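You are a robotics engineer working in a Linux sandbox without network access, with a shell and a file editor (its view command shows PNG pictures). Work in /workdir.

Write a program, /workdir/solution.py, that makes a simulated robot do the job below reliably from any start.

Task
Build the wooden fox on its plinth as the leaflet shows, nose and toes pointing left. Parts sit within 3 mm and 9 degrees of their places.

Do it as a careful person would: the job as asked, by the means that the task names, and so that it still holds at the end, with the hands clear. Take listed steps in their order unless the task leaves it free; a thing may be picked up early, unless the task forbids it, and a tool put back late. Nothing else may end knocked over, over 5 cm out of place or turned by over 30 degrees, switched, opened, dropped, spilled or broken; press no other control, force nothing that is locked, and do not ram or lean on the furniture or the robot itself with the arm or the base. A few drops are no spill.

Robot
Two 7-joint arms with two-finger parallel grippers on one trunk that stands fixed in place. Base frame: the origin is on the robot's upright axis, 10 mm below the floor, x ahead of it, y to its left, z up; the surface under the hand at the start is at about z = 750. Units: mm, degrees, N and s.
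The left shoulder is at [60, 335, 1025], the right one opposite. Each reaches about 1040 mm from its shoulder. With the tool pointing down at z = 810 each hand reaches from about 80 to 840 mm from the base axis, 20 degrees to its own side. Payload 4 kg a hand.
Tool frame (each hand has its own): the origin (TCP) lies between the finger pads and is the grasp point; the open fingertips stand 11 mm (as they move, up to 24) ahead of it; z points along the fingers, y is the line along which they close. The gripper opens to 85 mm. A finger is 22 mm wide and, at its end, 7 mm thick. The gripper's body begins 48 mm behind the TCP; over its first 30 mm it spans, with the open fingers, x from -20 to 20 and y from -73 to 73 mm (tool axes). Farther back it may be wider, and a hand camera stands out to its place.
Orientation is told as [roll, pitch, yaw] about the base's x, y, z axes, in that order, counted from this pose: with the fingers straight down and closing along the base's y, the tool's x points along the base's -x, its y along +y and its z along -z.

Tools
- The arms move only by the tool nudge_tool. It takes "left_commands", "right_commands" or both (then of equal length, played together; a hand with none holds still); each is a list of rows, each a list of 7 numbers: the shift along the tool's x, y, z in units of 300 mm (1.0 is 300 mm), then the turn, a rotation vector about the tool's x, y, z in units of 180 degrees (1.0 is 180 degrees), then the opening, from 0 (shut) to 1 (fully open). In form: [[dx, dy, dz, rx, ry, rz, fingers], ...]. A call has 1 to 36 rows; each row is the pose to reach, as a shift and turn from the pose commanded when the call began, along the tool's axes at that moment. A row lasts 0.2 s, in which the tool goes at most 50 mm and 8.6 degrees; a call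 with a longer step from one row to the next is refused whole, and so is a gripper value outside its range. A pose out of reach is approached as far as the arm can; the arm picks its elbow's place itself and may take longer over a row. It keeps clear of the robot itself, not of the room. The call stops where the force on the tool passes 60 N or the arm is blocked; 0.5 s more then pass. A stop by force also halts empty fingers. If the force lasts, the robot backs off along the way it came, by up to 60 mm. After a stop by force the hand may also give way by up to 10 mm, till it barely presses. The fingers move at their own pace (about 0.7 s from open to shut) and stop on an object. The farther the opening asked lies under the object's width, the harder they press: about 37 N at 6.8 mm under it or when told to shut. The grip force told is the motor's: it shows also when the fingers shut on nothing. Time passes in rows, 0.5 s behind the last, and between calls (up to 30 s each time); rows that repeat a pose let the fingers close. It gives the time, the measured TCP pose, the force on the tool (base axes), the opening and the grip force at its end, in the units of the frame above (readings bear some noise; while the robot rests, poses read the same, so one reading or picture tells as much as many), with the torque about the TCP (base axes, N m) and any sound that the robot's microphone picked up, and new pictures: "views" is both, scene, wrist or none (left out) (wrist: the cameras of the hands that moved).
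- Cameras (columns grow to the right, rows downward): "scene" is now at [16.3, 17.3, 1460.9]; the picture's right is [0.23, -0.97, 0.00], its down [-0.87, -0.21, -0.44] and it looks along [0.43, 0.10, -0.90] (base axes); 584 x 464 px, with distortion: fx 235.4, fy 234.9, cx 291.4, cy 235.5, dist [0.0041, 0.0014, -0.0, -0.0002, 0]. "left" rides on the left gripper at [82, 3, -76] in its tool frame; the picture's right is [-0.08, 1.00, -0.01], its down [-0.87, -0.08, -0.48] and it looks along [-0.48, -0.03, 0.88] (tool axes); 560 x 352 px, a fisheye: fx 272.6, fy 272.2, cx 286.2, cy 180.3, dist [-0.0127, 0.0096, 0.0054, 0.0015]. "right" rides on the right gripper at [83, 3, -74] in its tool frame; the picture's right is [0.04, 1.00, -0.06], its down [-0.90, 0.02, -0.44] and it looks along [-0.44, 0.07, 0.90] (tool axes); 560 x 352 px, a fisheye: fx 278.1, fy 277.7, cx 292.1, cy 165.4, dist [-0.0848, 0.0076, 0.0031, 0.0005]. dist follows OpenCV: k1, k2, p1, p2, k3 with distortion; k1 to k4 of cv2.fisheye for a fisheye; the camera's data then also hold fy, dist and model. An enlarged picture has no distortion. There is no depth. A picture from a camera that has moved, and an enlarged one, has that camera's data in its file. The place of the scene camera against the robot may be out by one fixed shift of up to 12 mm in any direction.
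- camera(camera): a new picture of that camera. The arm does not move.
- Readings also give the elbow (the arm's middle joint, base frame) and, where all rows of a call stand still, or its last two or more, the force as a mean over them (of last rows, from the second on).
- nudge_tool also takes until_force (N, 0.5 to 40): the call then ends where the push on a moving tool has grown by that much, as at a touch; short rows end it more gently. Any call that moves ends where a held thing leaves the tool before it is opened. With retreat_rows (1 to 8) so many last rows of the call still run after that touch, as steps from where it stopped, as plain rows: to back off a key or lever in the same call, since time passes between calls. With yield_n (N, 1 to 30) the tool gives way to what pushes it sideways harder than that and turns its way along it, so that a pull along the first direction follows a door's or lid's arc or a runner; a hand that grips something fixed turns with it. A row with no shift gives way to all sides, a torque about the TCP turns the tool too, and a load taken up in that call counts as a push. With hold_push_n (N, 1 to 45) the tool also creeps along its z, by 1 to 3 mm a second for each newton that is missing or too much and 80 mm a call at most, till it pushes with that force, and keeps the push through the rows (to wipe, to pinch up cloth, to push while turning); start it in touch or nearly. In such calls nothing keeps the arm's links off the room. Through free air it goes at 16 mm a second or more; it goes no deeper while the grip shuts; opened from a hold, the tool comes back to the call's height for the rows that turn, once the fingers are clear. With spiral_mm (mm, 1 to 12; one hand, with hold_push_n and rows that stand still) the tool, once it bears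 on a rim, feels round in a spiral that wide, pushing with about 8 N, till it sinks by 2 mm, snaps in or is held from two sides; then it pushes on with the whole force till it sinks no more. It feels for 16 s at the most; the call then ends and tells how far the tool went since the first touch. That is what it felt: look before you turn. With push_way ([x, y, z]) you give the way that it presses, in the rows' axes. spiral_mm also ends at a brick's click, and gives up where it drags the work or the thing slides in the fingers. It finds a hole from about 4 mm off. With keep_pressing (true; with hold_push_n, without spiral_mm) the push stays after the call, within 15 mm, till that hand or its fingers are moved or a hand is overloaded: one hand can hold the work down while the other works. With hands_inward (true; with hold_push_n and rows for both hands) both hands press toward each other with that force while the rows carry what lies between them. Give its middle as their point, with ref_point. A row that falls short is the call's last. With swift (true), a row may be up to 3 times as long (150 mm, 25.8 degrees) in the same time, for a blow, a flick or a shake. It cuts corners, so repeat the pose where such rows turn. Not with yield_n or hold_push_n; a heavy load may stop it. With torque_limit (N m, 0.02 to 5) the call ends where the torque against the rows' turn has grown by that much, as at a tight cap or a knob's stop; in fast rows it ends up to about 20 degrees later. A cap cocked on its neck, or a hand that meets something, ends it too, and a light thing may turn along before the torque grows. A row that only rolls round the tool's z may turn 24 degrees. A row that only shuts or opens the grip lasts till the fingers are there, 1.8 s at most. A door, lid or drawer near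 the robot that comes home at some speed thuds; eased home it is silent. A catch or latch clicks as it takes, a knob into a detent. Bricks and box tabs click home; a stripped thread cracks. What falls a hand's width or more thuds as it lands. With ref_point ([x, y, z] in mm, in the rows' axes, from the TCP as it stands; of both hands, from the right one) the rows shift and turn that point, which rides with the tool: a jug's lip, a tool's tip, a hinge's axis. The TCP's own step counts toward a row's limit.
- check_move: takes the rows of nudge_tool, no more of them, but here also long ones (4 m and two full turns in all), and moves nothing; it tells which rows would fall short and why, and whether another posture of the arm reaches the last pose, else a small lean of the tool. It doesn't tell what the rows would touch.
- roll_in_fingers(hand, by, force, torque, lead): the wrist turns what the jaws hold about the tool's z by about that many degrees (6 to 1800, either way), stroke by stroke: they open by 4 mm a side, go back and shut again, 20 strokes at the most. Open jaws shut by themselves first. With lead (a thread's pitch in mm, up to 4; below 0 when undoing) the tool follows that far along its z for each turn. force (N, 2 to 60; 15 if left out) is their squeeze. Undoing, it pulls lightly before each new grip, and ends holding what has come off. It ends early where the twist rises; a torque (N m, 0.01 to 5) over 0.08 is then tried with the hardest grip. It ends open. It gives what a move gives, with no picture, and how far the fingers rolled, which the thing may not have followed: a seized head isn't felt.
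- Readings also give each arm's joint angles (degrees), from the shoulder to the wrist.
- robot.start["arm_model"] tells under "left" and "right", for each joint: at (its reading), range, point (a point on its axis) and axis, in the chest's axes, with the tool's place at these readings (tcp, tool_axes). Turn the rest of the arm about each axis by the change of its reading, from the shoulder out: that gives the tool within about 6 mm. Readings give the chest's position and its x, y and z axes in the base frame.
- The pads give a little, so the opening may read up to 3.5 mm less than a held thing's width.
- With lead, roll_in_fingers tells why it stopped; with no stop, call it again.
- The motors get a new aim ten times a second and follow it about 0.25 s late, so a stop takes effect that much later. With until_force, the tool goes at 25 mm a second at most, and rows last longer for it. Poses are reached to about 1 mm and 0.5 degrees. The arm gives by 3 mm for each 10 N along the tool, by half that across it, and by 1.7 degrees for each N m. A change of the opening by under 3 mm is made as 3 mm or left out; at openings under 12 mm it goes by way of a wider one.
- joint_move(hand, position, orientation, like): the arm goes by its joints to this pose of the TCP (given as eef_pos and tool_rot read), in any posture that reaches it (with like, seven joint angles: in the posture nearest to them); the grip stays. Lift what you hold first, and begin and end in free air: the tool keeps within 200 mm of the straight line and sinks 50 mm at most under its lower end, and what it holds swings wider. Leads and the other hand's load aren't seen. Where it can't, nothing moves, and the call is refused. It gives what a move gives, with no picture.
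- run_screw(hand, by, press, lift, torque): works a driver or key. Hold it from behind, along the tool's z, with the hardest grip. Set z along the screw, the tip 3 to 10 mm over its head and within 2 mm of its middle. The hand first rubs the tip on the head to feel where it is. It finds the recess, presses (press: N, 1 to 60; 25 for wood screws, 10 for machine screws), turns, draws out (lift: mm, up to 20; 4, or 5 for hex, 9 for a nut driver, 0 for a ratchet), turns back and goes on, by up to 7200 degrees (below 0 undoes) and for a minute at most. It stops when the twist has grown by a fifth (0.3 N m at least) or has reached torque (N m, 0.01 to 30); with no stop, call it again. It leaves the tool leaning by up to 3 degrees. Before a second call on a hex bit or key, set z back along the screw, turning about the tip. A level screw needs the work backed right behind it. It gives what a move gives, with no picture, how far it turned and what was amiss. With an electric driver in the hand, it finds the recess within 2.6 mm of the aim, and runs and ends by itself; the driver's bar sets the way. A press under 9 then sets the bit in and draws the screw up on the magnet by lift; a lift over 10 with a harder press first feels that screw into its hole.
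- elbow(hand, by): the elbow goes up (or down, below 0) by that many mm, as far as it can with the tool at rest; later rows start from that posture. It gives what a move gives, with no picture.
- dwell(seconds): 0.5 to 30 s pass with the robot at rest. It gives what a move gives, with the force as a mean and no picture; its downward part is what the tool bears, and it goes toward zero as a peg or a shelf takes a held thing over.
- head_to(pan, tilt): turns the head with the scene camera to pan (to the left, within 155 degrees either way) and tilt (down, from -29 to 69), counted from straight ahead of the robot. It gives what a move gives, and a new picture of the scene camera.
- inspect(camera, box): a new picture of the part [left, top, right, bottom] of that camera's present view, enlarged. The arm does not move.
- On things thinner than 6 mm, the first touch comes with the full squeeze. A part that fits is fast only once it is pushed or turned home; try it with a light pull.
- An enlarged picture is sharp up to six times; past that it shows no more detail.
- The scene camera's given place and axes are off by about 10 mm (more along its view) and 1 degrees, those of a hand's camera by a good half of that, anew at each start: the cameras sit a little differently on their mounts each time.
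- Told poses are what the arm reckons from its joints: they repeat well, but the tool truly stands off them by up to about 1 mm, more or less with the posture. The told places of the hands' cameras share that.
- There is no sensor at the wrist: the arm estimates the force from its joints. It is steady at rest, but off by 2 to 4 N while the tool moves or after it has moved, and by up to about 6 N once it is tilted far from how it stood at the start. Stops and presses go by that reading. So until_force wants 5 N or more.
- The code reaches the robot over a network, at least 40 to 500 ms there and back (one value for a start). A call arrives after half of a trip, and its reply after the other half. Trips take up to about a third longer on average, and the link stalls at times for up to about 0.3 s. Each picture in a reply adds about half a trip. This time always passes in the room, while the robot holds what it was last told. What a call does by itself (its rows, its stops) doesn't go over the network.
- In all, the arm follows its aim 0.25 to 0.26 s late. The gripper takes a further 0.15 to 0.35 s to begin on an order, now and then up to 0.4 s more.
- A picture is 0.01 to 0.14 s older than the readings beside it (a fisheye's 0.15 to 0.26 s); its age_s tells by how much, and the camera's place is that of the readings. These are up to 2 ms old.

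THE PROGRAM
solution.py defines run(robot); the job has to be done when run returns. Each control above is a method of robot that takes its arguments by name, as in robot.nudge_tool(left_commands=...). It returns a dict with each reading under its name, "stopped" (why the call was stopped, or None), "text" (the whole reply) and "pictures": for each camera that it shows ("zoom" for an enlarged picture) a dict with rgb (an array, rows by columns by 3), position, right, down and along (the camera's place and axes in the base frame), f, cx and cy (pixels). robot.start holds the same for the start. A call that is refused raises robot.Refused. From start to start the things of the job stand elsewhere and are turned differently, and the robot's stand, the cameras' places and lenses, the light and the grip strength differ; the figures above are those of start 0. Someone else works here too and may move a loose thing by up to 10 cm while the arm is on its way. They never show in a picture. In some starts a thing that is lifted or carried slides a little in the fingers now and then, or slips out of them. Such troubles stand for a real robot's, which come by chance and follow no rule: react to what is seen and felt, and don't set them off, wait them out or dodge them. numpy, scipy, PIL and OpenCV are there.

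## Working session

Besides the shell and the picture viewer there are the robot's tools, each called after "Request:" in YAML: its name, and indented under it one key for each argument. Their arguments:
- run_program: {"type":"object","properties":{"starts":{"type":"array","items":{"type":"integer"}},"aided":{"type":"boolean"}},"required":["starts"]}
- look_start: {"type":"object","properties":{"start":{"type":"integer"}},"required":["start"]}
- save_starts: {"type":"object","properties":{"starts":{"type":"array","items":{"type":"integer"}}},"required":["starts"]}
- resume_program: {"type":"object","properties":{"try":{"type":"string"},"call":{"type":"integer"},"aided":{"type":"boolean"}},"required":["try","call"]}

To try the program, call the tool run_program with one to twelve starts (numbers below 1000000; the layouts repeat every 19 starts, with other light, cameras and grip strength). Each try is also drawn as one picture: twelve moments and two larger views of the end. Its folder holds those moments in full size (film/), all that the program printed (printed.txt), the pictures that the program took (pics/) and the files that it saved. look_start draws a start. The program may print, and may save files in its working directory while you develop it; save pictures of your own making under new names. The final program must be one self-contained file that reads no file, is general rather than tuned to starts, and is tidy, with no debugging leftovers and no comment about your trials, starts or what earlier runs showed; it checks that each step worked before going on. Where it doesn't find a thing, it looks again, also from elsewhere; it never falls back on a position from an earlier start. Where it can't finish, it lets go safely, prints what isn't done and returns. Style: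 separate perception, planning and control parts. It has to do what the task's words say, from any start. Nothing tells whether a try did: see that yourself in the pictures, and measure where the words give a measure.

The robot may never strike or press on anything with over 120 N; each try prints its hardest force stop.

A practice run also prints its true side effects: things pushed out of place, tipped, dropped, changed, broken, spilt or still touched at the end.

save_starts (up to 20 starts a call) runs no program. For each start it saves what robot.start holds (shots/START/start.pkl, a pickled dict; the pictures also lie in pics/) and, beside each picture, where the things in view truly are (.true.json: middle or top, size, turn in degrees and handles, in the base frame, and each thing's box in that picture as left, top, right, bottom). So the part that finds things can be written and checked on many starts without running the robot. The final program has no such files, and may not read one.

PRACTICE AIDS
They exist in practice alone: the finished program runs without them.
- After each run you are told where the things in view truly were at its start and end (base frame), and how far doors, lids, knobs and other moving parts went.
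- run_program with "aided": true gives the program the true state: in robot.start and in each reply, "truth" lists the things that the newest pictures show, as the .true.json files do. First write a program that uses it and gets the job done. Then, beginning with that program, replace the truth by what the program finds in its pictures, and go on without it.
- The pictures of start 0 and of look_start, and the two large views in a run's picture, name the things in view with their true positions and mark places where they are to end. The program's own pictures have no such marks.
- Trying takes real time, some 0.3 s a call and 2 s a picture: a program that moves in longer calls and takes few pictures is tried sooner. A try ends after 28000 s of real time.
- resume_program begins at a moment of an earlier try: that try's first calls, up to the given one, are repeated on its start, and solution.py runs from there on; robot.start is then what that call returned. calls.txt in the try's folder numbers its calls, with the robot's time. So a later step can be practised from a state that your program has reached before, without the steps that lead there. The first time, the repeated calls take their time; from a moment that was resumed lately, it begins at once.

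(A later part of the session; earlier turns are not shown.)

Request:
run_program:
  starts: [960013,970001,970002,970003,970004,970005]

```text
start 960013: the program ran to its end; ended at 1077 s after 621 calls; force stops 0; side effects: none; picture: runs/039_start960013/film.png
truly, at the start (base frame, mm): black paw middle [346.0, -57.0, 773.0], turned 174.0 degrees; black paw middle [355.0, 143.0, 773.0], turned 83.0 degrees; black paw middle [468.0, -150.0, 773.0], turned -28.0 degrees; black paw middle [322.0, -102.0, 773.0], turned 135.0 degrees; foreleg block middle [385.0, 366.0, 775.0], turned 68.0 degrees; foreleg block middle [334.0, 295.0, 775.0], turned -75.0 degrees; thigh block middle [566.0, -254.0, 775.0], turned -23.0 degrees; thigh block middle [320.0, 36.0, 775.0], turned 94.0 degrees; chest block middle [507.0, 398.0, 773.0], turned -150.0 degrees; haunch block middle [627.0, 67.0, 773.0], turned -56.0 degrees; back block middle [597.0, 313.0, 767.0], turned -125.0 degrees; neck block middle [542.0, -209.0, 773.0], turned -120.0 degrees; fox head middle [427.0, -297.0, 775.0], turned 155.0 degrees; fox ear middle [512.0, 276.0, 773.0], turned 79.0 degrees; fox ear middle [469.0, -348.0, 773.0], turned 110.0 degrees; tail block middle [411.0, 104.0, 780.0], turned -78.0 degrees
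truly, at the end (base frame, mm): black paw middle [530.0, -26.0, 791.0], turned -91.0 degrees; black paw middle [498.0, 49.0, 791.0], turned -91.0 degrees; black paw middle [531.0, 48.0, 791.0], turned -91.0 degrees; black paw middle [497.0, -25.0, 791.0], turned -91.0 degrees; foreleg block middle [498.0, 44.0, 815.0], turned -91.0 degrees; foreleg block middle [531.0, 44.0, 815.0], turned 89.0 degrees; thigh block middle [497.0, -27.0, 815.0], turned -91.0 degrees; thigh block middle [530.0, -28.0, 815.0], turned -91.0 degrees; chest block middle [515.0, 38.0, 839.0], turned -91.0 degrees; haunch block middle [514.0, -25.0, 839.0], turned -91.0 degrees; back block middle [514.0, 5.0, 855.0], turned 89.0 degrees; neck block middle [515.0, 56.0, 861.0], turned -91.0 degrees; fox head middle [516.0, 71.0, 886.0], turned -91.0 degrees; fox ear middle [504.0, 59.0, 910.0], turned -91.0 degrees; fox ear middle [528.0, 58.0, 910.0], turned -91.0 degrees; tail block middle [514.0, -45.0, 869.0], turned -91.0 degrees
built 17 t 1075.8 wall 1147

start 970001: the program ran to its end; ended at 1430 s after 839 calls; force stops 0; side effects: none; picture: runs/039_start970001/film.png
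truly, at the start (base frame, mm): black paw middle [522.0, -115.0, 767.0], turned -42.0 degrees; black paw middle [577.0, 123.0, 767.0], turned -8.0 degrees; black paw middle [518.0, -233.0, 767.0], turned 9.0 degrees; black paw middle [414.0, -57.0, 767.0], turned 18.0 degrees; foreleg block middle [414.0, 113.0, 769.0], turned 132.0 degrees; foreleg block middle [413.0, 373.0, 769.0], turned 92.0 degrees; thigh block middle [631.0, -282.0, 769.0], turned -31.0 degrees; thigh block middle [518.0, 146.0, 769.0], turned -35.0 degrees; chest block middle [544.0, 343.0, 767.0], turned -63.0 degrees; haunch block middle [640.0, 362.0, 767.0], turned -166.0 degrees; back block middle [730.0, 188.0, 760.0], turned -116.0 degrees; neck block middle [613.0, 429.0, 758.0], turned 5.0 degrees; fox head middle [509.0, -304.0, 769.0], turned 112.0 degrees; fox ear middle [453.0, 319.0, 767.0], turned 177.0 degrees; fox ear middle [437.0, -324.0, 767.0], turned -75.0 degrees; tail block middle [572.0, -177.0, 774.0], turned -145.0 degrees
truly, at the end (base frame, mm): black paw middle [604.0, -21.0, 786.0], turned -94.0 degrees; black paw middle [570.0, -18.0, 786.0], turned -94.0 degrees; black paw middle [610.0, 56.0, 786.0], turned -94.0 degrees; black paw middle [576.0, 58.0, 786.0], turned -94.0 degrees; foreleg block middle [610.0, 51.0, 811.0], turned 86.0 degrees; foreleg block middle [575.0, 53.0, 811.0], turned 86.0 degrees; thigh block middle [570.0, -21.0, 811.0], turned -94.0 degrees; thigh block middle [604.0, -23.0, 811.0], turned -94.0 degrees; chest block middle [592.0, 46.0, 835.0], turned -94.0 degrees; haunch block middle [588.0, -19.0, 835.0], turned -94.0 degrees; back block middle [590.0, 12.0, 852.0], turned -94.0 degrees; neck block middle [594.0, 64.0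, 858.0], turned -94.0 degrees; fox head middle [595.0, 79.0, 883.0], turned -94.0 degrees; fox ear middle [606.0, 65.0, 908.0], turned -94.0 degrees; fox ear middle [582.0, 67.0, 908.0], turned -94.0 degrees; tail block middle [586.0, -40.0, 866.0], turned -94.0 degrees
built 17 t 1428.8 wall 1495

start 970002: the program ran to its end; ended at 862 s after 606 calls; force stops 0; side effects: none; picture: runs/039_start970002/film.png
truly, at the start (base frame, mm): black paw middle [417.0, 238.0, 770.0], turned 56.0 degrees; black paw middle [581.0, 428.0, 770.0], turned -109.0 degrees; black paw middle [422.0, -272.0, 770.0], turned -24.0 degrees; black paw middle [437.0, -95.0, 770.0], turned -120.0 degrees; foreleg block middle [630.0, 479.0, 764.0], turned -15.0 degrees; foreleg block middle [572.0, 187.0, 772.0], turned 107.0 degrees; thigh block middle [478.0, -296.0, 772.0], turned -140.0 degrees; thigh block middle [556.0, -133.0, 772.0], turned 75.0 degrees; chest block middle [497.0, 171.0, 770.0], turned 122.0 degrees; haunch block middle [608.0, -305.0, 770.0], turned -94.0 degrees; back block middle [635.0, 237.0, 763.0], turned 104.0 degrees; neck block middle [515.0, 426.0, 770.0], turned 28.0 degrees; fox head middle [741.0, 298.0, 772.0], turned 172.0 degrees; fox ear middle [514.0, 237.0, 770.0], turned 5.0 degrees; fox ear middle [527.0, -192.0, 770.0], turned 110.0 degrees; tail block middle [629.0, -126.0, 779.0], turned -86.0 degrees
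truly, at the end (base frame, mm): black paw middle [631.0, 25.0, 791.0], turned -92.0 degrees; black paw middle [593.0, 27.0, 791.0], turned -92.0 degrees; black paw middle [596.0, 112.0, 791.0], turned -93.0 degrees; black paw middle [634.0, 110.0, 791.0], turned -92.0 degrees; foreleg block middle [634.0, 104.0, 819.0], turned 88.0 degrees; foreleg block middle [596.0, 106.0, 819.0], turned 88.0 degrees; thigh block middle [631.0, 23.0, 819.0], turned -92.0 degrees; thigh block middle [593.0, 24.0, 819.0], turned -92.0 degrees; chest block middle [615.0, 99.0, 846.0], turned -92.0 degrees; haunch block middle [612.0, 27.0, 846.0], turned -92.0 degrees; back block middle [614.0, 61.0, 865.0], turned -92.0 degrees; neck block middle [616.0, 118.0, 872.0], turned -92.0 degrees; fox head middle [617.0, 135.0, 900.0], turned -92.0 degrees; fox ear middle [630.0, 120.0, 927.0], turned -92.0 degrees; fox ear middle [603.0, 121.0, 927.0], turned -92.0 degrees; tail block middle [612.0, 4.0, 880.0], turned -92.0 degrees
built 17 t 861.7 wall 969

start 970003: the program ran to its end; ended at 1221 s after 681 calls; force stops 0; side effects: none; picture: runs/039_start970003/film.png
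truly, at the start (base frame, mm): black paw middle [444.0, 225.0, 760.0], turned 91.0 degrees; black paw middle [381.0, 45.0, 760.0], turned -94.0 degrees; black paw middle [362.0, 238.0, 760.0], turned 97.0 degrees; black paw middle [414.0, -51.0, 760.0], turned -142.0 degrees; foreleg block middle [425.0, 503.0, 745.0], turned -151.0 degrees; foreleg block middle [560.0, -95.0, 762.0], turned 6.0 degrees; thigh block middle [440.0, -200.0, 762.0], turned 17.0 degrees; thigh block middle [527.0, 211.0, 762.0], turned 98.0 degrees; chest block middle [659.0, 268.0, 760.0], turned -160.0 degrees; haunch block middle [482.0, 379.0, 760.0], turned 106.0 degrees; back block middle [667.0, 16.0, 754.0], turned -31.0 degrees; neck block middle [368.0, 471.0, 760.0], turned 98.0 degrees; fox head middle [682.0, -146.0, 762.0], turned -60.0 degrees; fox ear middle [423.0, 312.0, 760.0], turned 123.0 degrees; fox ear middle [577.0, -263.0, 760.0], turned -173.0 degrees; tail block middle [604.0, -106.0, 768.0], turned 26.0 degrees
truly, at the end (base frame, mm): black paw middle [555.0, 51.0, 779.0], turned -84.0 degrees; black paw middle [581.0, 128.0, 779.0], turned -84.0 degrees; black paw middle [548.0, 124.0, 779.0], turned -84.0 degrees; black paw middle [589.0, 54.0, 779.0], turned -84.0 degrees; foreleg block middle [548.0, 120.0, 803.0], turned 96.0 degrees; foreleg block middle [582.0, 123.0, 803.0], turned -84.0 degrees; thigh block middle [589.0, 52.0, 803.0], turned -84.0 degrees; thigh block middle [556.0, 48.0, 803.0], turned -84.0 degrees; chest block middle [566.0, 116.0, 826.0], turned -84.0 degrees; haunch block middle [572.0, 53.0, 826.0], turned -84.0 degrees; back block middle [569.0, 83.0, 843.0], turned -84.0 degrees; neck block middle [564.0, 133.0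, 849.0], turned -84.0 degrees; fox head middle [562.0, 148.0, 873.0], turned -84.0 degrees; fox ear middle [575.0, 136.0, 897.0], turned -84.0 degrees; fox ear middle [552.0, 134.0, 897.0], turned -84.0 degrees; tail block middle [575.0, 33.0, 856.0], turned -84.0 degrees
built 17 t 1219.9 wall 1279

start 970004: the program ran to its end; ended at 1005 s after 587 calls; force stops 0; side effects: none; picture: runs/039_start970004/film.png
truly, at the start (base frame, mm): black paw middle [412.0, 258.0, 765.0], turned -51.0 degrees; black paw middle [493.0, 290.0, 765.0], turned 63.0 degrees; black paw middle [361.0, -243.0, 765.0], turned 60.0 degrees; black paw middle [377.0, -26.0, 765.0], turned -156.0 degrees; foreleg block middle [418.0, 339.0, 767.0], turned -25.0 degrees; foreleg block middle [425.0, 217.0, 767.0], turned 148.0 degrees; thigh block middle [603.0, -279.0, 767.0], turned 49.0 degrees; thigh block middle [397.0, 75.0, 767.0], turned -95.0 degrees; chest block middle [488.0, -138.0, 765.0], turned -152.0 degrees; haunch block middle [614.0, 240.0, 765.0], turned 10.0 degrees; back block middle [628.0, 453.0, 758.0], turned 116.0 degrees; neck block middle [398.0, 478.0, 762.0], turned -136.0 degrees; fox head middle [716.0, 271.0, 767.0], turned 168.0 degrees; fox ear middle [627.0, 310.0, 765.0], turned -22.0 degrees; fox ear middle [564.0, -178.0, 765.0], turned -78.0 degrees; tail block middle [589.0, -108.0, 773.0], turned 99.0 degrees
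truly, at the end (base frame, mm): black paw middle [601.0, 131.0, 786.0], turned -96.0 degrees; black paw middle [592.0, 46.0, 786.0], turned -96.0 degrees; black paw middle [563.0, 136.0, 786.0], turned -96.0 degrees; black paw middle [554.0, 50.0, 786.0], turned -96.0 degrees; foreleg block middle [601.0, 126.0, 814.0], turned 84.0 degrees; foreleg block middle [563.0, 130.0, 814.0], turned 84.0 degrees; thigh block middle [593.0, 43.0, 814.0], turned -96.0 degrees; thigh block middle [554.0, 47.0, 814.0], turned -96.0 degrees; chest block middle [581.0, 121.0, 842.0], turned -96.0 degrees; haunch block middle [574.0, 48.0, 842.0], turned -96.0 degrees; back block middle [577.0, 83.0, 861.0], turned 84.0 degrees; neck block middle [584.0, 141.0, 868.0], turned -96.0 degrees; fox head middle [586.0, 158.0, 896.0], turned -96.0 degrees; fox ear middle [598.0, 142.0, 924.0], turned 84.0 degrees; fox ear middle [570.0, 146.0, 924.0], turned 84.0 degrees; tail block middle [572.0, 25.0, 877.0], turned -96.0 degrees
built 17 t 1004.2 wall 1109

start 970005: the program ran to its end; ended at 908 s after 593 calls; force stops 0; side effects: none; picture: runs/039_start970005/film.png
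truly, at the start (base frame, mm): black paw middle [264.0, 127.0, 763.0], turned -82.0 degrees; black paw middle [371.0, 250.0, 763.0], turned -175.0 degrees; black paw middle [438.0, -292.0, 763.0], turned -105.0 degrees; black paw middle [319.0, -27.0, 763.0], turned 71.0 degrees; foreleg block middle [263.0, 376.0, 765.0], turned -35.0 degrees; foreleg block middle [346.0, 471.0, 765.0], turned 71.0 degrees; thigh block middle [459.0, -213.0, 765.0], turned 160.0 degrees; thigh block middle [332.0, -284.0, 765.0], turned 177.0 degrees; chest block middle [479.0, 474.0, 763.0], turned 0.0 degrees; haunch block middle [305.0, 197.0, 763.0], turned -128.0 degrees; back block middle [522.0, 269.0, 757.0], turned -55.0 degrees; neck block middle [463.0, -75.0, 763.0], turned -47.0 degrees; fox head middle [548.0, -212.0, 765.0], turned -105.0 degrees; fox ear middle [381.0, 346.0, 763.0], turned 91.0 degrees; fox ear middle [353.0, -231.0, 763.0], turned -117.0 degrees; tail block middle [318.0, 396.0, 771.0], turned 165.0 degrees
truly, at the end (base frame, mm): black paw middle [463.0, 146.0, 782.0], turned -88.0 degrees; black paw middle [432.0, 70.0, 782.0], turned -88.0 degrees; black paw middle [466.0, 71.0, 782.0], turned -88.0 degrees; black paw middle [429.0, 145.0, 782.0], turned -89.0 degrees; foreleg block middle [430.0, 140.0, 806.0], turned -88.0 degrees; foreleg block middle [464.0, 141.0, 806.0], turned 92.0 degrees; thigh block middle [466.0, 68.0, 806.0], turned -89.0 degrees; thigh block middle [432.0, 68.0, 806.0], turned -88.0 degrees; chest block middle [447.0, 135.0, 831.0], turned -88.0 degrees; haunch block middle [449.0, 71.0, 831.0], turned -88.0 degrees; back block middle [448.0, 102.0, 847.0], turned 92.0 degrees; neck block middle [446.0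, 152.0, 853.0], turned -88.0 degrees; fox head middle [446.0, 167.0, 877.0], turned -88.0 degrees; fox ear middle [459.0, 155.0, 902.0], turned -88.0 degrees; fox ear middle [435.0, 154.0, 902.0], turned -88.0 degrees; tail block middle [450.0, 51.0, 861.0], turned -88.0 degrees
built 17 t 907.5 wall 1002
```

```bash
cd /workdir && for r in runs/039*; do echo == $r; grep -E "PHANTOM|TROUBLE|SURVEY|SLIDE" $r/out.txt | cut -c1-130; grep -c "STEP" $r/out.txt; done; grep -E "STEP|plan|BUILT" runs/039_start970001/out.txt | cut -c1-210
```

```text
== runs/039_start960013
[101 145 #67] SURVEY 18 ['back', 'chest', 'ear', 'ear', 'foreleg', 'foreleg', 'foreleg', 'haunch', 'head', 'neck', 'paw', 'paw', '
[101 145 #67] PHANTOM paw@[470.9 -68.3 778.4] yaw 43.9 tilt 111.1 m0.59 p0.84 s0.55 True
[101 145 #67] PHANTOM thigh@[494.2 84.4 779.5] yaw 172.6 tilt 94.3 m0.59 p0.84 s0.55 True
[101 145 #67] PHANTOM ear@[ 570. -286.3 757.9] yaw 95.3 tilt 0.0 m0.59 p0.84 s0.55 True
[101 146 #67] PHANTOM neck@[499. 310.8 778.2] yaw -128.6 tilt 94.8 m0.59 p0.84 s0.55 True
[101 146 #67] PHANTOM ear@[313.3 -69.7 768.4] yaw 7.8 tilt 110.9 m0.59 p0.84 s0.55 True
[514 533 #312] SURVEY 16 ['back', 'chest', 'ear', 'ear', 'ear', 'ear', 'foreleg', 'haunch', 'head', 'neck', 'neck', 'paw', 'paw', 
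18
== runs/039_start970001
[90 166 #64] SURVEY 17 ['back', 'back', 'ear', 'ear', 'foreleg', 'foreleg', 'foreleg', 'haunch', 'head', 'neck', 'paw', 'paw', 'pa
[90 166 #64] PHANTOM paw@[556. -63.8 772.4] yaw -78.9 tilt 111.1 m0.59 p0.84 s0.55 True
[90 166 #64] PHANTOM ear@[564.1 105.4 763. ] yaw 57.5 tilt 90.0 m0.59 p0.84 s0.55 True
[90 166 #64] PHANTOM foreleg@[627.9 394.2 761.1] yaw -65.7 tilt 84.7 m0.59 p0.84 s0.55 True
[90 166 #64] PHANTOM tip@[642.5 439.2 751.4] yaw -48.1 tilt 0.0 m0.59 p0.84 s0.55 True
[90 166 #64] PHANTOM foreleg@[ 635.1 -287.5 761.1] yaw 16.3 tilt 84.7 m0.59 p0.84 s0.55 True
[165 200 #84] TROUBLE the left arm did not get through: stopped in row 1 (left hand): the held thing left the tool; the commanded 
[177 251 #99] SURVEY 21 ['back', 'back', 'ear', 'ear', 'ear', 'foreleg', 'foreleg', 'foreleg', 'foreleg', 'foreleg', 'haunch', 'he
[311 354 #164] TROUBLE the paw is not where it was seen
[645 695 #384] SURVEY 14 ['back', 'back', 'ear', 'ear', 'ear', 'foreleg', 'foreleg', 'foreleg', 'haunch', 'head', 'neck', 'tail', 
[771 814 #456] SURVEY 12 ['back', 'back', 'ear', 'ear', 'ear', 'foreleg', 'foreleg', 'head', 'neck', 'tail', 'tip', 'tip']
[1053 1056 #612] TROUBLE the fingers did not get round the neck
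[1067 1073 #619] TROUBLE the left arm did not get through: stopped in row 7 (left hand): the held thing left the tool; the command
[1077 1099 #634] SURVEY 9 ['ear', 'ear', 'ear', 'foreleg', 'head', 'neck', 'tail', 'tip', 'tip']
26
== runs/039_start970002
[84 140 #65] SURVEY 18 ['back', 'back', 'chest', 'ear', 'ear', 'foreleg', 'foreleg', 'haunch', 'head', 'neck', 'paw', 'paw', 'paw'
[84 140 #65] PHANTOM paw@[562.8 -21.4 776.5] yaw 31.1 tilt 111.1 m0.59 p0.84 s0.55 True
[84 140 #65] PHANTOM foreleg@[669.3 144.2 766.3] yaw -28.2 tilt 81.0 m0.59 p0.84 s0.55 True
[84 140 #65] PHANTOM foreleg@[542.6 394.5 762.3] yaw -99.4 tilt 81.0 m0.59 p0.84 s0.55 True
[84 141 #65] PHANTOM paw@[ 646.3 -254.5 773.8] yaw -140.9 tilt 119.4 m0.59 p0.84 s0.55 False
[84 141 #65] PHANTOM paw@[600.7 497.6 753.5] yaw -105.2 tilt 0.0 m0.59 p0.84 s0.55 True
19
== runs/039_start970003
[107 156 #67] SURVEY 17 ['back', 'chest', 'ear', 'ear', 'foreleg', 'foreleg', 'haunch', 'head', 'neck', 'paw', 'paw', 'paw', 'paw'
[107 156 #67] PHANTOM paw@[534.1 2. 766.2] yaw 70.1 tilt 111.1 m0.59 p0.84 s0.55 True
[107 156 #67] PHANTOM foreleg@[596.1 152.5 757.4] yaw -78.8 tilt 81.0 m0.59 p0.84 s0.55 True
[107 156 #67] PHANTOM ear@[ 465.4 -192.8 756.2] yaw 20.5 tilt 110.9 m0.59 p0.84 s0.55 True
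[107 156 #67] PHANTOM foreleg@[446.9 331.5 755.1] yaw 36.0 tilt 84.7 m0.59 p0.84 s0.55 True
[107 156 #67] PHANTOM tip@[ 434.3 -228.9 745.7] yaw -72.0 tilt 0.0 m0.59 p0.84 s0.55 True
[482 483 #259] TROUBLE the left arm did not get through: stopped in row 6 (left hand): the held thing left the tool; the commanded
[493 511 #274] SURVEY 15 ['back', 'chest', 'ear', 'ear', 'ear', 'foreleg', 'foreleg', 'haunch', 'head', 'neck', 'tail', 'thigh', '
19
== runs/039_start970004
[92 151 #63] SURVEY 18 ['back', 'chest', 'ear', 'ear', 'foreleg', 'foreleg', 'haunch', 'head', 'neck', 'paw', 'paw', 'paw', 'paw',
[92 151 #63] PHANTOM paw@[521.2 -13.7 771. ] yaw 133.7 tilt 111.1 m0.59 p0.84 s0.55 True
[92 151 #63] PHANTOM thigh@[561.7 174.5 772.3] yaw 159.5 tilt 94.3 m0.59 p0.84 s0.55 True
[92 151 #63] PHANTOM ear@[373.3 509.4 747.8] yaw 143.3 tilt 0.0 m0.59 p0.84 s0.55 True
[92 151 #63] PHANTOM neck@[ 547.1 -196. 762.3] yaw 55.4 tilt 63.4 m0.59 p0.84 s0.55 True
[92 151 #63] PHANTOM paw@[573.4 -68.3 747.8] yaw 27.5 tilt 0.0 m0.59 p0.84 s0.55 True
18
== runs/039_start970005
[82 127 #62] SURVEY 17 ['back', 'chest', 'ear', 'ear', 'foreleg', 'foreleg', 'haunch', 'head', 'neck', 'paw', 'paw', 'paw', 'paw',
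[82 127 #62] PHANTOM paw@[413.5 11.3 769.3] yaw 154.2 tilt 111.1 m0.59 p0.84 s0.55 True
[82 127 #62] PHANTOM thigh@[477.3 169.4 770.4] yaw 81.4 tilt 94.3 m0.59 p0.84 s0.55 True
[82 127 #62] PHANTOM foreleg@[ 414.7 -119.2 756.4] yaw 66.7 tilt 81.0 m0.59 p0.84 s0.55 True
[82 127 #62] PHANTOM foreleg@[232.4 386.3 748.6] yaw 22.5 tilt 0.0 m0.59 p0.84 s0.55 True
[82 127 #62] PHANTOM foreleg@[ 385.1 -219.9 758.1] yaw -138.1 tilt 84.7 m0.59 p0.84 s0.55 True
19
[90 81 #54] STEP paw (0, 18)
[90 168 #64]  plan ('right', 'paw@[ 525.3 -117.3 751.1] yaw -39.5 tilt 0.1 m0.71 p0.91 s0.96', ([-1., 0., 34., 0., 0., 0.]), (15.3), 29, ([470., 29., 751., 0., 0., -20.]))
[135 174 #67]  plan ('left', 'paw@[ 523.8 -118.1 751.1] yaw -41.2 tilt 0.1 m0.80 p0.95 s1.00', ([ -1., 0., 34., 0., 0., 180.]), (15.3), 29, None)
[149 183 #73]  plan ('left', 'paw@[ 524.9 -117.7 750.5] yaw -41.5 tilt 0.0 m0.82 p0.94 s1.00', ([ -1., 0., 34., 0., 0., 180.]), (15.3), 29, None)
[165 200 #84] STEP paw (0, 18)
[208 257 #101]  plan ('right', 'paw@[ 523.1 -231.6 751. ] yaw 7.9 tilt 0.2 m0.67 p0.92 s1.00', ([ -1., 0., 34., 0., 0., 180.]), (15.3), 29, None)
[219 264 #105]  plan ('right', 'paw@[ 521. -232.2 750.6] yaw 8.8 tilt 0.0 m0.85 p0.95 s1.00', ([ -1., 0., 34., 0., 0., 180.]), (15.3), 29, None)
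[247 296 #124]  BUILT paw [-0.33 0.38 -0.71 -0.3 0.11 -0.09]
[247 296 #124] STEP paw (0, -18)
[247 296 #124]  plan ('right', 'paw@[418.5 -55. 751.1] yaw 17.2 tilt 0.2 m0.67 p0.91 s1.00', ([-1., 0., 34., 0., 0., 0.]), (15.3), 29, None)
[268 310 #138]  plan ('right', 'paw@[417.6 -55.9 751.2] yaw 18.3 tilt 0.1 m0.87 p0.95 s1.00', ([-1., 0., 34., 0., 0., 0.]), (15.3), 29, None)
[293 340 #156]  BUILT paw [-0.09 -0.5 -0.5 0.01 0.39 0.06]
[293 340 #156] STEP paw (80, 18)
[293 341 #156]  plan ('left', 'paw@[671.2 4.5 758.3] yaw -37.7 tilt 90.1 m0.70 p0.92 s1.00', ([ -5., 19., 22., -47., 47., 81.]), (24.8), 30, ([463., -3., 751., 0., 0., 120.]))
[306 350 #161]  plan ('left', 'paw@[671.7 4.2 758.3] yaw -38.1 tilt 90.0 m0.86 p0.98 s1.00', ([ -5., 19., 22., -47., 47., 81.]), (24.8), 30, ([463., -3., 751., 0., 0., 120.]))
[311 354 #164] STEP paw (80, 18)
[311 355 #164]  plan ('left', 'paw@[671.7 4.2 758.3] yaw -38.1 tilt 90.0 m0.86 p0.98 s1.00', ([ -5., 19., 4., -80., -80., -61.]), (24.8), 39, ([472., -14., 759., 52., -91., -91.]))
[321 363 #171]  plan ('left', 'paw@[664.5 -69. 758.5] yaw -31.3 tilt 89.9 m0.87 p1.00 s0.58', ([ -5., 17., 11., -69., -69., -69.]), (24.8), 34, ([474., 0., 759., 86., -31., -31.]))
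[341 382 #181] STEP paw (80, 18)
[341 383 #181]  plan ('left', 'paw@[473.3 0.1 758.4] yaw -39.9 tilt 89.8 m0.00 p0.00 s0.00', ([ -5., 19., 22., -47., 47., 81.]), (24.8), 39, ([463., -3., 751., 0., 0., 120.]))
[354 392 #190]  plan ('left', 'paw@[473.5 1. 758.3] yaw -40.1 tilt 90.0 m0.88 p0.97 s1.00', ([ -5., 19., 22., -47., 47., 81.]), (24.8), 39, ([463., -3., 751., 0., 0., 120.]))
[380 415 #204] STEP paw (80, 18)
[380 415 #204]  plan ('right', 'paw@[462.6 -2.9 750.9] yaw 120.0 tilt 0.1 m0.00 p0.00 s0.00', ([-1., 0., 34., 0., 0., 0.]), (15.3), 29, None)
[398 426 #214]  plan ('right', 'paw@[461.8 -3.1 751.1] yaw 119.7 tilt 0.1 m0.83 p0.97 s1.00', ([-1., 0., 34., 0., 0., 0.]), (15.3), 29, None)
[432 464 #237]  BUILT paw [ 0.17 -0.29 -0.81 0.05 0.33 -0.08]
[432 465 #237] STEP paw (80, -18)
[432 465 #237]  plan ('left', 'paw@[581.1 122.9 750.9] yaw -8.3 tilt 0.1 m0.76 p0.89 s1.00', ([-5., 0., 25., -0., 0., 90.]), (24.8), 39, ([468., 5., 751., 0., 0., -20.]))
[451 478 #249]  plan ('left', 'paw@[581.7 122.4 751. ] yaw -8.1 tilt 0.0 m0.81 p0.95 s1.00', ([-5., 0., 25., 0., 0., 90.]), (24.8), 39, ([468., 5., 751., 0., 0., -20.]))
[471 494 #259] STEP paw (80, -18)
[471 494 #259]  plan ('left', 'paw@[468.5 5.2 751.2] yaw -19.7 tilt 0.1 m0.00 p0.00 s0.00', ([-1., 0., 34., 0., 0., 0.]), (15.3), 29, None)
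[478 499 #264]  plan ('left', 'paw@[468.3 4.6 750.9] yaw -19.8 tilt 0.1 m0.85 p0.93 s1.00', ([-1., 0., 34., 0., 0., 0.]), (15.3), 29, None)
[517 543 #290]  BUILT paw [ 0.45 0.86 -0.98 -0.13 0.19 0.07]
[517 543 #290] STEP foreleg (0, 18)
[517 543 #290]  plan ('left', 'foreleg@[413.4 112.3 751.1] yaw -47.8 tilt 0.2 m0.74 p0.82 s1.00', ([ 0., 0., 38., 0., 0., 0.]), (16.3), 30, None)
[521 546 #292]  plan ('left', 'foreleg@[414.3 113.5 751. ] yaw 132.5 tilt 0.2 m0.90 p0.88 s1.00', ([ 0., 0., 38., 0., 0., 0.]), (16.3), 30, None)
[530 552 #298]  plan ('left', 'foreleg@[413.8 113.5 751. ] yaw -47.4 tilt 0.0 m0.92 p0.87 s1.00', ([ 0., 0., 38., 0., 0., 0.]), (16.3), 30, None)
[558 582 #318]  BUILT foreleg [ 0.19 0.73 -0.54 -0.07 0.24 -0.05]
[558 582 #318] STEP foreleg (0, -18)
[558 582 #318]  plan ('left', 'foreleg@[411.6 369. 751.2] yaw -90.2 tilt 0.2 m0.72 p0.84 s1.00', ([ -8., 0., 39., 0., -20., 0.]), (16.3), 30, None)
[563 586 #320]  plan ('left', 'foreleg@[412.9 372.9 751.4] yaw 91.7 tilt 0.1 m0.90 p0.89 s1.00', ([ -8., 0., 39., 0., -20., 0.]), (16.3), 30, None)
[578 596 #330]  plan ('left', 'foreleg@[412.9 372.8 751.2] yaw -88.3 tilt 0.1 m0.89 p0.89 s1.00', ([ -8., 0., 39., 0., -20., 0.]), (16.3), 30, None)
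[610 628 #352]  BUILT foreleg [ 0.37 0.66 -0.22 -0.13 -0.03 -0.03]
[610 628 #352] STEP thigh (80, 18)
[610 628 #352]  plan ('left', 'thigh@[519.8 144.8 751.4] yaw -34.8 tilt 0.1 m0.83 p0.86 s0.67', ([-1., 0., 38., 0., 0., 0.]), (16.3), 30, None)
[616 632 #355]  plan ('left', 'thigh@[520.2 144.6 751. ] yaw -34.8 tilt 0.0 m0.92 p0.94 s1.00', ([-1., 0., 38., 0., 0., 0.]), (16.3), 30, None)
[639 660 #372]  BUILT thigh [ 0.2 1.1 -0.23 0.02 0.05 0.03]
[639 660 #372] STEP thigh (80, -18)
[675 704 #388]  plan ('right', 'thigh@[ 632.4 -282.6 751. ] yaw -30.5 tilt 0.1 m0.90 p0.88 s1.00', ([ -8., 0., 38., 0., 0., 180.]), (16.3), 30, None)
[685 711 #393]  plan ('right', 'thigh@[ 632.5 -283.1 751.3] yaw -30.3 tilt 0.0 m0.94 p0.97 s1.00', ([-8., 0., 38., 0., 0., 0.]), (16.3), 30, None)
[701 720 #403]  plan ('right', 'thigh@[ 632.4 -283.4 751.2] yaw -30.5 tilt 0.1 m0.92 p0.96 s1.00', ([-8., 0., 38., 0., 0., 0.]), (16.3), 30, None)
[728 748 #422]  BUILT thigh [ 0.31 -0.26 -0.14 -0.02 0.03 -0.09]
[728 748 #422] STEP haunch (80, 0)
[728 748 #422]  plan ('left', 'haunch@[632.9 358.5 750.2] yaw -166.1 tilt 0.2 m0.77 p0.92 s1.00', ([-19., 0., 24., 0., -10., 0.]), (51.7), 66, None)
[740 756 #428]  plan ('left', 'haunch@[634.3 360.7 751.2] yaw -166.3 tilt 0.2 m0.83 p0.96 s1.00', ([-15., 0., 23., 0., 0., 0.]), (51.7), 66, None)
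[766 791 #445]  BUILT haunch [ 0.61 1.29 -0.32 -0.06 -0.15 -0.12]
[766 791 #445] STEP chest (0, 0)
[882 881 #510]  plan ('left', 'chest@[540.7 349.1 751. ] yaw -63.6 tilt 0.0 m0.68 p0.89 s0.80', ([ 4., 0., 23., 0., 0., 0.]), (51.7), 66, None)
[900 891 #520]  plan ('left', 'chest@[540.8 349. 751.2] yaw -63.4 tilt 0.1 m0.83 p0.96 s1.00', ([ 4., 0., 23., 0., 0., 0.]), (51.7), 66, None)
[925 932 #536]  BUILT chest [ 0.4 1.53 -0.19 -0.13 0.2 0.09]
[925 932 #536] STEP back (42, 0)
[925 933 #536]  plan ('left', 'back@[727.3 188.9 751. ] yaw 64.2 tilt 15.9 m0.85 p0.97 s1.00', ([ 0., 4., 20., -12., 12., 89.]), (64.9), 79, ([441., 8., 751., 0., 0., -40.]))
[937 941 #543]  plan ('left', 'back@[727.5 189. 751.6] yaw -115.9 tilt 16.0 m0.91 p0.98 s1.00', ([ -0., -4., 20., 12., -12., 89.]), (64.9), 79, ([441., 8., 751., 0., 0., 40.]))
[948 949 #550]  plan ('left', 'back@[727.7 188.8 750.9] yaw 64.1 tilt 15.7 m0.90 p0.97 s1.00', ([ 0., 4., 20., -12., 12., 89.]), (64.9), 79, ([441., 8., 751., 0., 0., -40.]))
[984 981 #571] STEP back (42, 0)
[984 982 #571]  plan ('left', 'back@[441.1 7.9 751.5] yaw -40.0 tilt 0.2 m0.00 p0.00 s0.00', ([ 0., 0., 21., 0., 0., 180.]), (43.8), 58, None)
[990 987 #576]  plan ('left', 'back@[441.1 8. 751.8] yaw 140.1 tilt 0.0 m0.88 p0.96 s1.00', ([ 0., 0., 21., 0., 0., 0.]), (43.8), 58, None)
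[1019 1025 #595]  BUILT back [0.29 1.8 0.1 0.38 0.16 0.02]
[1019 1025 #595] STEP neck (-10, 0)
[1019 1027 #595]  plan ('left', 'foreleg@[627.9 394.2 761.1] yaw -65.7 tilt 84.7 m0.59 p0.84 s0.55', ([ 12., 14., 19., 37., 97., 105.]), (35.5), 50, ([475., -4., 761., -13., -90., -64.]))
[1032 1037 #601]  plan ('left', 'foreleg@[627.9 394.2 761.1] yaw -65.7 tilt 84.7 m0.59 p0.84 s0.55', ([ 12., 14., 19., 37., 97., 105.]), (35.5), 50, ([475., -4., 761., -13., -90., -64.]))
[1040 1043 #605]  plan ('left', 'neck@[614.5 430.1 742.3] yaw 5.3 tilt 0.1 m0.87 p0.95 s1.00', ([ -3., 0., 25., 0., 0., 180.]), (34.5), 48, None)
[1053 1056 #612] STEP neck (-10, 0)
[1053 1056 #612]  plan ('left', 'neck@[614.5 430.1 742.3] yaw 5.3 tilt 0.1 m0.87 p0.95 s1.00', ([ -3., 0., 25., 0., 0., 180.]), (34.5), 48, None)
[1056 1060 #614]  plan ('left', 'neck@[614.4 429.6 742.2] yaw 5.1 tilt 0.1 m0.83 p0.97 s1.00', ([ 1., 0., 25., 0., 0., 180.]), (34.5), 48, None)
[1067 1073 #619] STEP neck (-10, 0)
[1097 1106 #638]  BUILT back [ 0.37 1.43 0.22 0.01 0.03 -0.11]
[1097 1107 #638]  plan ('left', 'neck@[594.2 340.2 763.4] yaw 18.9 tilt 63.4 m0.76 p0.89 s1.00', ([12., -0., 23., 0., 78., -0.]), (34.5), 48, ([466., 11., 754., 9., -10., 80.]))
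[1111 1115 #645]  plan ('left', 'neck@[595.2 339.8 763.5] yaw 18.6 tilt 63.2 m0.82 p0.96 s1.00', ([10., 0., 23., -0., 63., 0.]), (34.5), 48, ([466., 9., 751., 0., 0., 80.]))
[1143 1154 #664] STEP neck (-10, 0)
[1143 1154 #664]  plan ('left', 'neck@[465.3 8.5 751.2] yaw 79.8 tilt 0.1 m0.00 p0.00 s0.00', ([-3., 0., 25., 0., 0., 0.]), (34.5), 48, None)
[1154 1162 #669]  plan ('left', 'neck@[465.5 8.9 750.7] yaw 79.8 tilt 0.0 m0.72 p1.00 s1.00', ([-3., 0., 25., 0., 0., 0.]), (34.5), 48, None)
[1163 1168 #674]  plan ('left', 'neck@[465.6 8.8 751.3] yaw 79.9 tilt 0.1 m0.88 p0.98 s1.00', ([-3., 0., 25., 0., 0., 0.]), (34.5), 48, None)
[1204 1224 #700]  BUILT neck [ 0.3 1.54 -0.21 -0.07 0.07 0.14]
[1204 1224 #700] STEP head (-14, 0)
[1204 1224 #700]  plan ('right', 'head@[ 502.4 -291. 751.3] yaw 112.4 tilt 0.2 m0.79 p0.97 s1.00', ([ 0., 0., 25., 0., 0., 0.]), (49.8), 64, None)
[1213 1230 #704]  plan ('right', 'head@[ 503. -290.8 751.3] yaw 112.3 tilt 0.1 m0.81 p0.96 s1.00', ([ 0., 0., 25., 0., 0., 0.]), (49.8), 64, None)
[1241 1272 #724]  BUILT head [ 0.86 0.99 -0.44 -0.15 0.23 -0.14]
[1241 1272 #724] STEP ear (-15, 13)
[1241 1277 #724]  plan ('right', 'ear@[564.1 105.4 763. ] yaw 57.5 tilt 90.0 m0.59 p0.84 s0.55', ([ 19., 7., 15., -81., 47., -47.]), (30.4), 44, ([474., 10., 759., 16., -89., 16.]))
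[1254 1284 #728]  plan ('left', 'ear@[451.7 319. 751.2] yaw 176.6 tilt 0.0 m0.65 p0.79 s0.70', ([-0., -4., 26., 8., -8., 90.]), (15.3), 29, None)
[1262 1289 #731]  plan ('left', 'ear@[452.8 318.6 751.1] yaw 176.8 tilt 0.0 m0.76 p0.90 s1.00', ([-0., -4., 26., 8., -8., 90.]), (15.3), 29, None)
[1301 1341 #760]  BUILT ear [ 0.77 1.58 -0.26 -0.05 -0.04 -0.01]
[1301 1341 #760] STEP ear (-15, -13)
[1301 1341 #760]  plan ('right', 'ear@[ 436. -323.6 751.1] yaw -75.0 tilt 0.1 m0.86 p0.90 s1.00', ([ 0., 4., 26., -8., -8., -90.]), (15.3), 29, None)
[1313 1348 #766]  plan ('right', 'ear@[ 436.1 -323.3 751.2] yaw -75.2 tilt 0.0 m0.80 p0.94 s1.00', ([ 0., 4., 26., -8., -8., -90.]), (15.3), 29, None)
[1339 1390 #783]  BUILT ear [ 0.34 1.44 0.06 -0.26 -0.09 -0.23]
[1339 1390 #783] STEP tail (90, 0)
[1339 1391 #783]  plan ('right', 'tail@[ 575.5 -173.7 751.1] yaw -145.0 tilt 0.2 m0.86 p0.94 s1.00', ([ 6., 0., 34., 0., 0., 0.]), (32.5), 47, None)
[1344 1395 #785]  plan ('right', 'tail@[ 575.8 -173.4 750.9] yaw -145.2 tilt 0.1 m0.88 p0.96 s1.00', ([ 6., 0., 34., 0., 0., 0.]), (32.5), 47, None)
[1368 1428 #802]  BUILT tail [ 0.52 0.19 -0.43 -0.05 0.42 0.09]
[1368 1428 #802] STEP tip (100, 0)
[1368 1429 #802]  plan ('right', 'tip@[ 598.6 -314.9 751.8] yaw 167.2 tilt 0.2 m0.77 p0.99 s0.53', ([ 1., 0., 23., 0., 0., 0.]), (30.4), 44, None)
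[1375 1434 #807]  plan ('right', 'tip@[ 598.7 -314.6 751.9] yaw 166.8 tilt 0.1 m0.81 p0.99 s1.00', ([ 1., 0., 23., 0., 0., 0.]), (30.4), 44, None)
[1401 1474 #825]  BUILT tip [ 0.18 0.65 -0.04 0.03 0.17 0.16]
[1416 1486 #830]  BUILT back [ 0.24 1.68 0.34 -0.21 0.02 -0.3 ]
[1418 1488 #832]  BUILT ear [ 0.68 1.78 -0.2 -0.23 -0.17 -0.12]
[1421 1490 #834]  BUILT ear [ 0.74 2.21 0.1 -0.38 -0.32 -0.21]
[1424 1492 #836]  BUILT tip [-0.08 1.48 0.39 -0.18 -0.13 -0.06]
```

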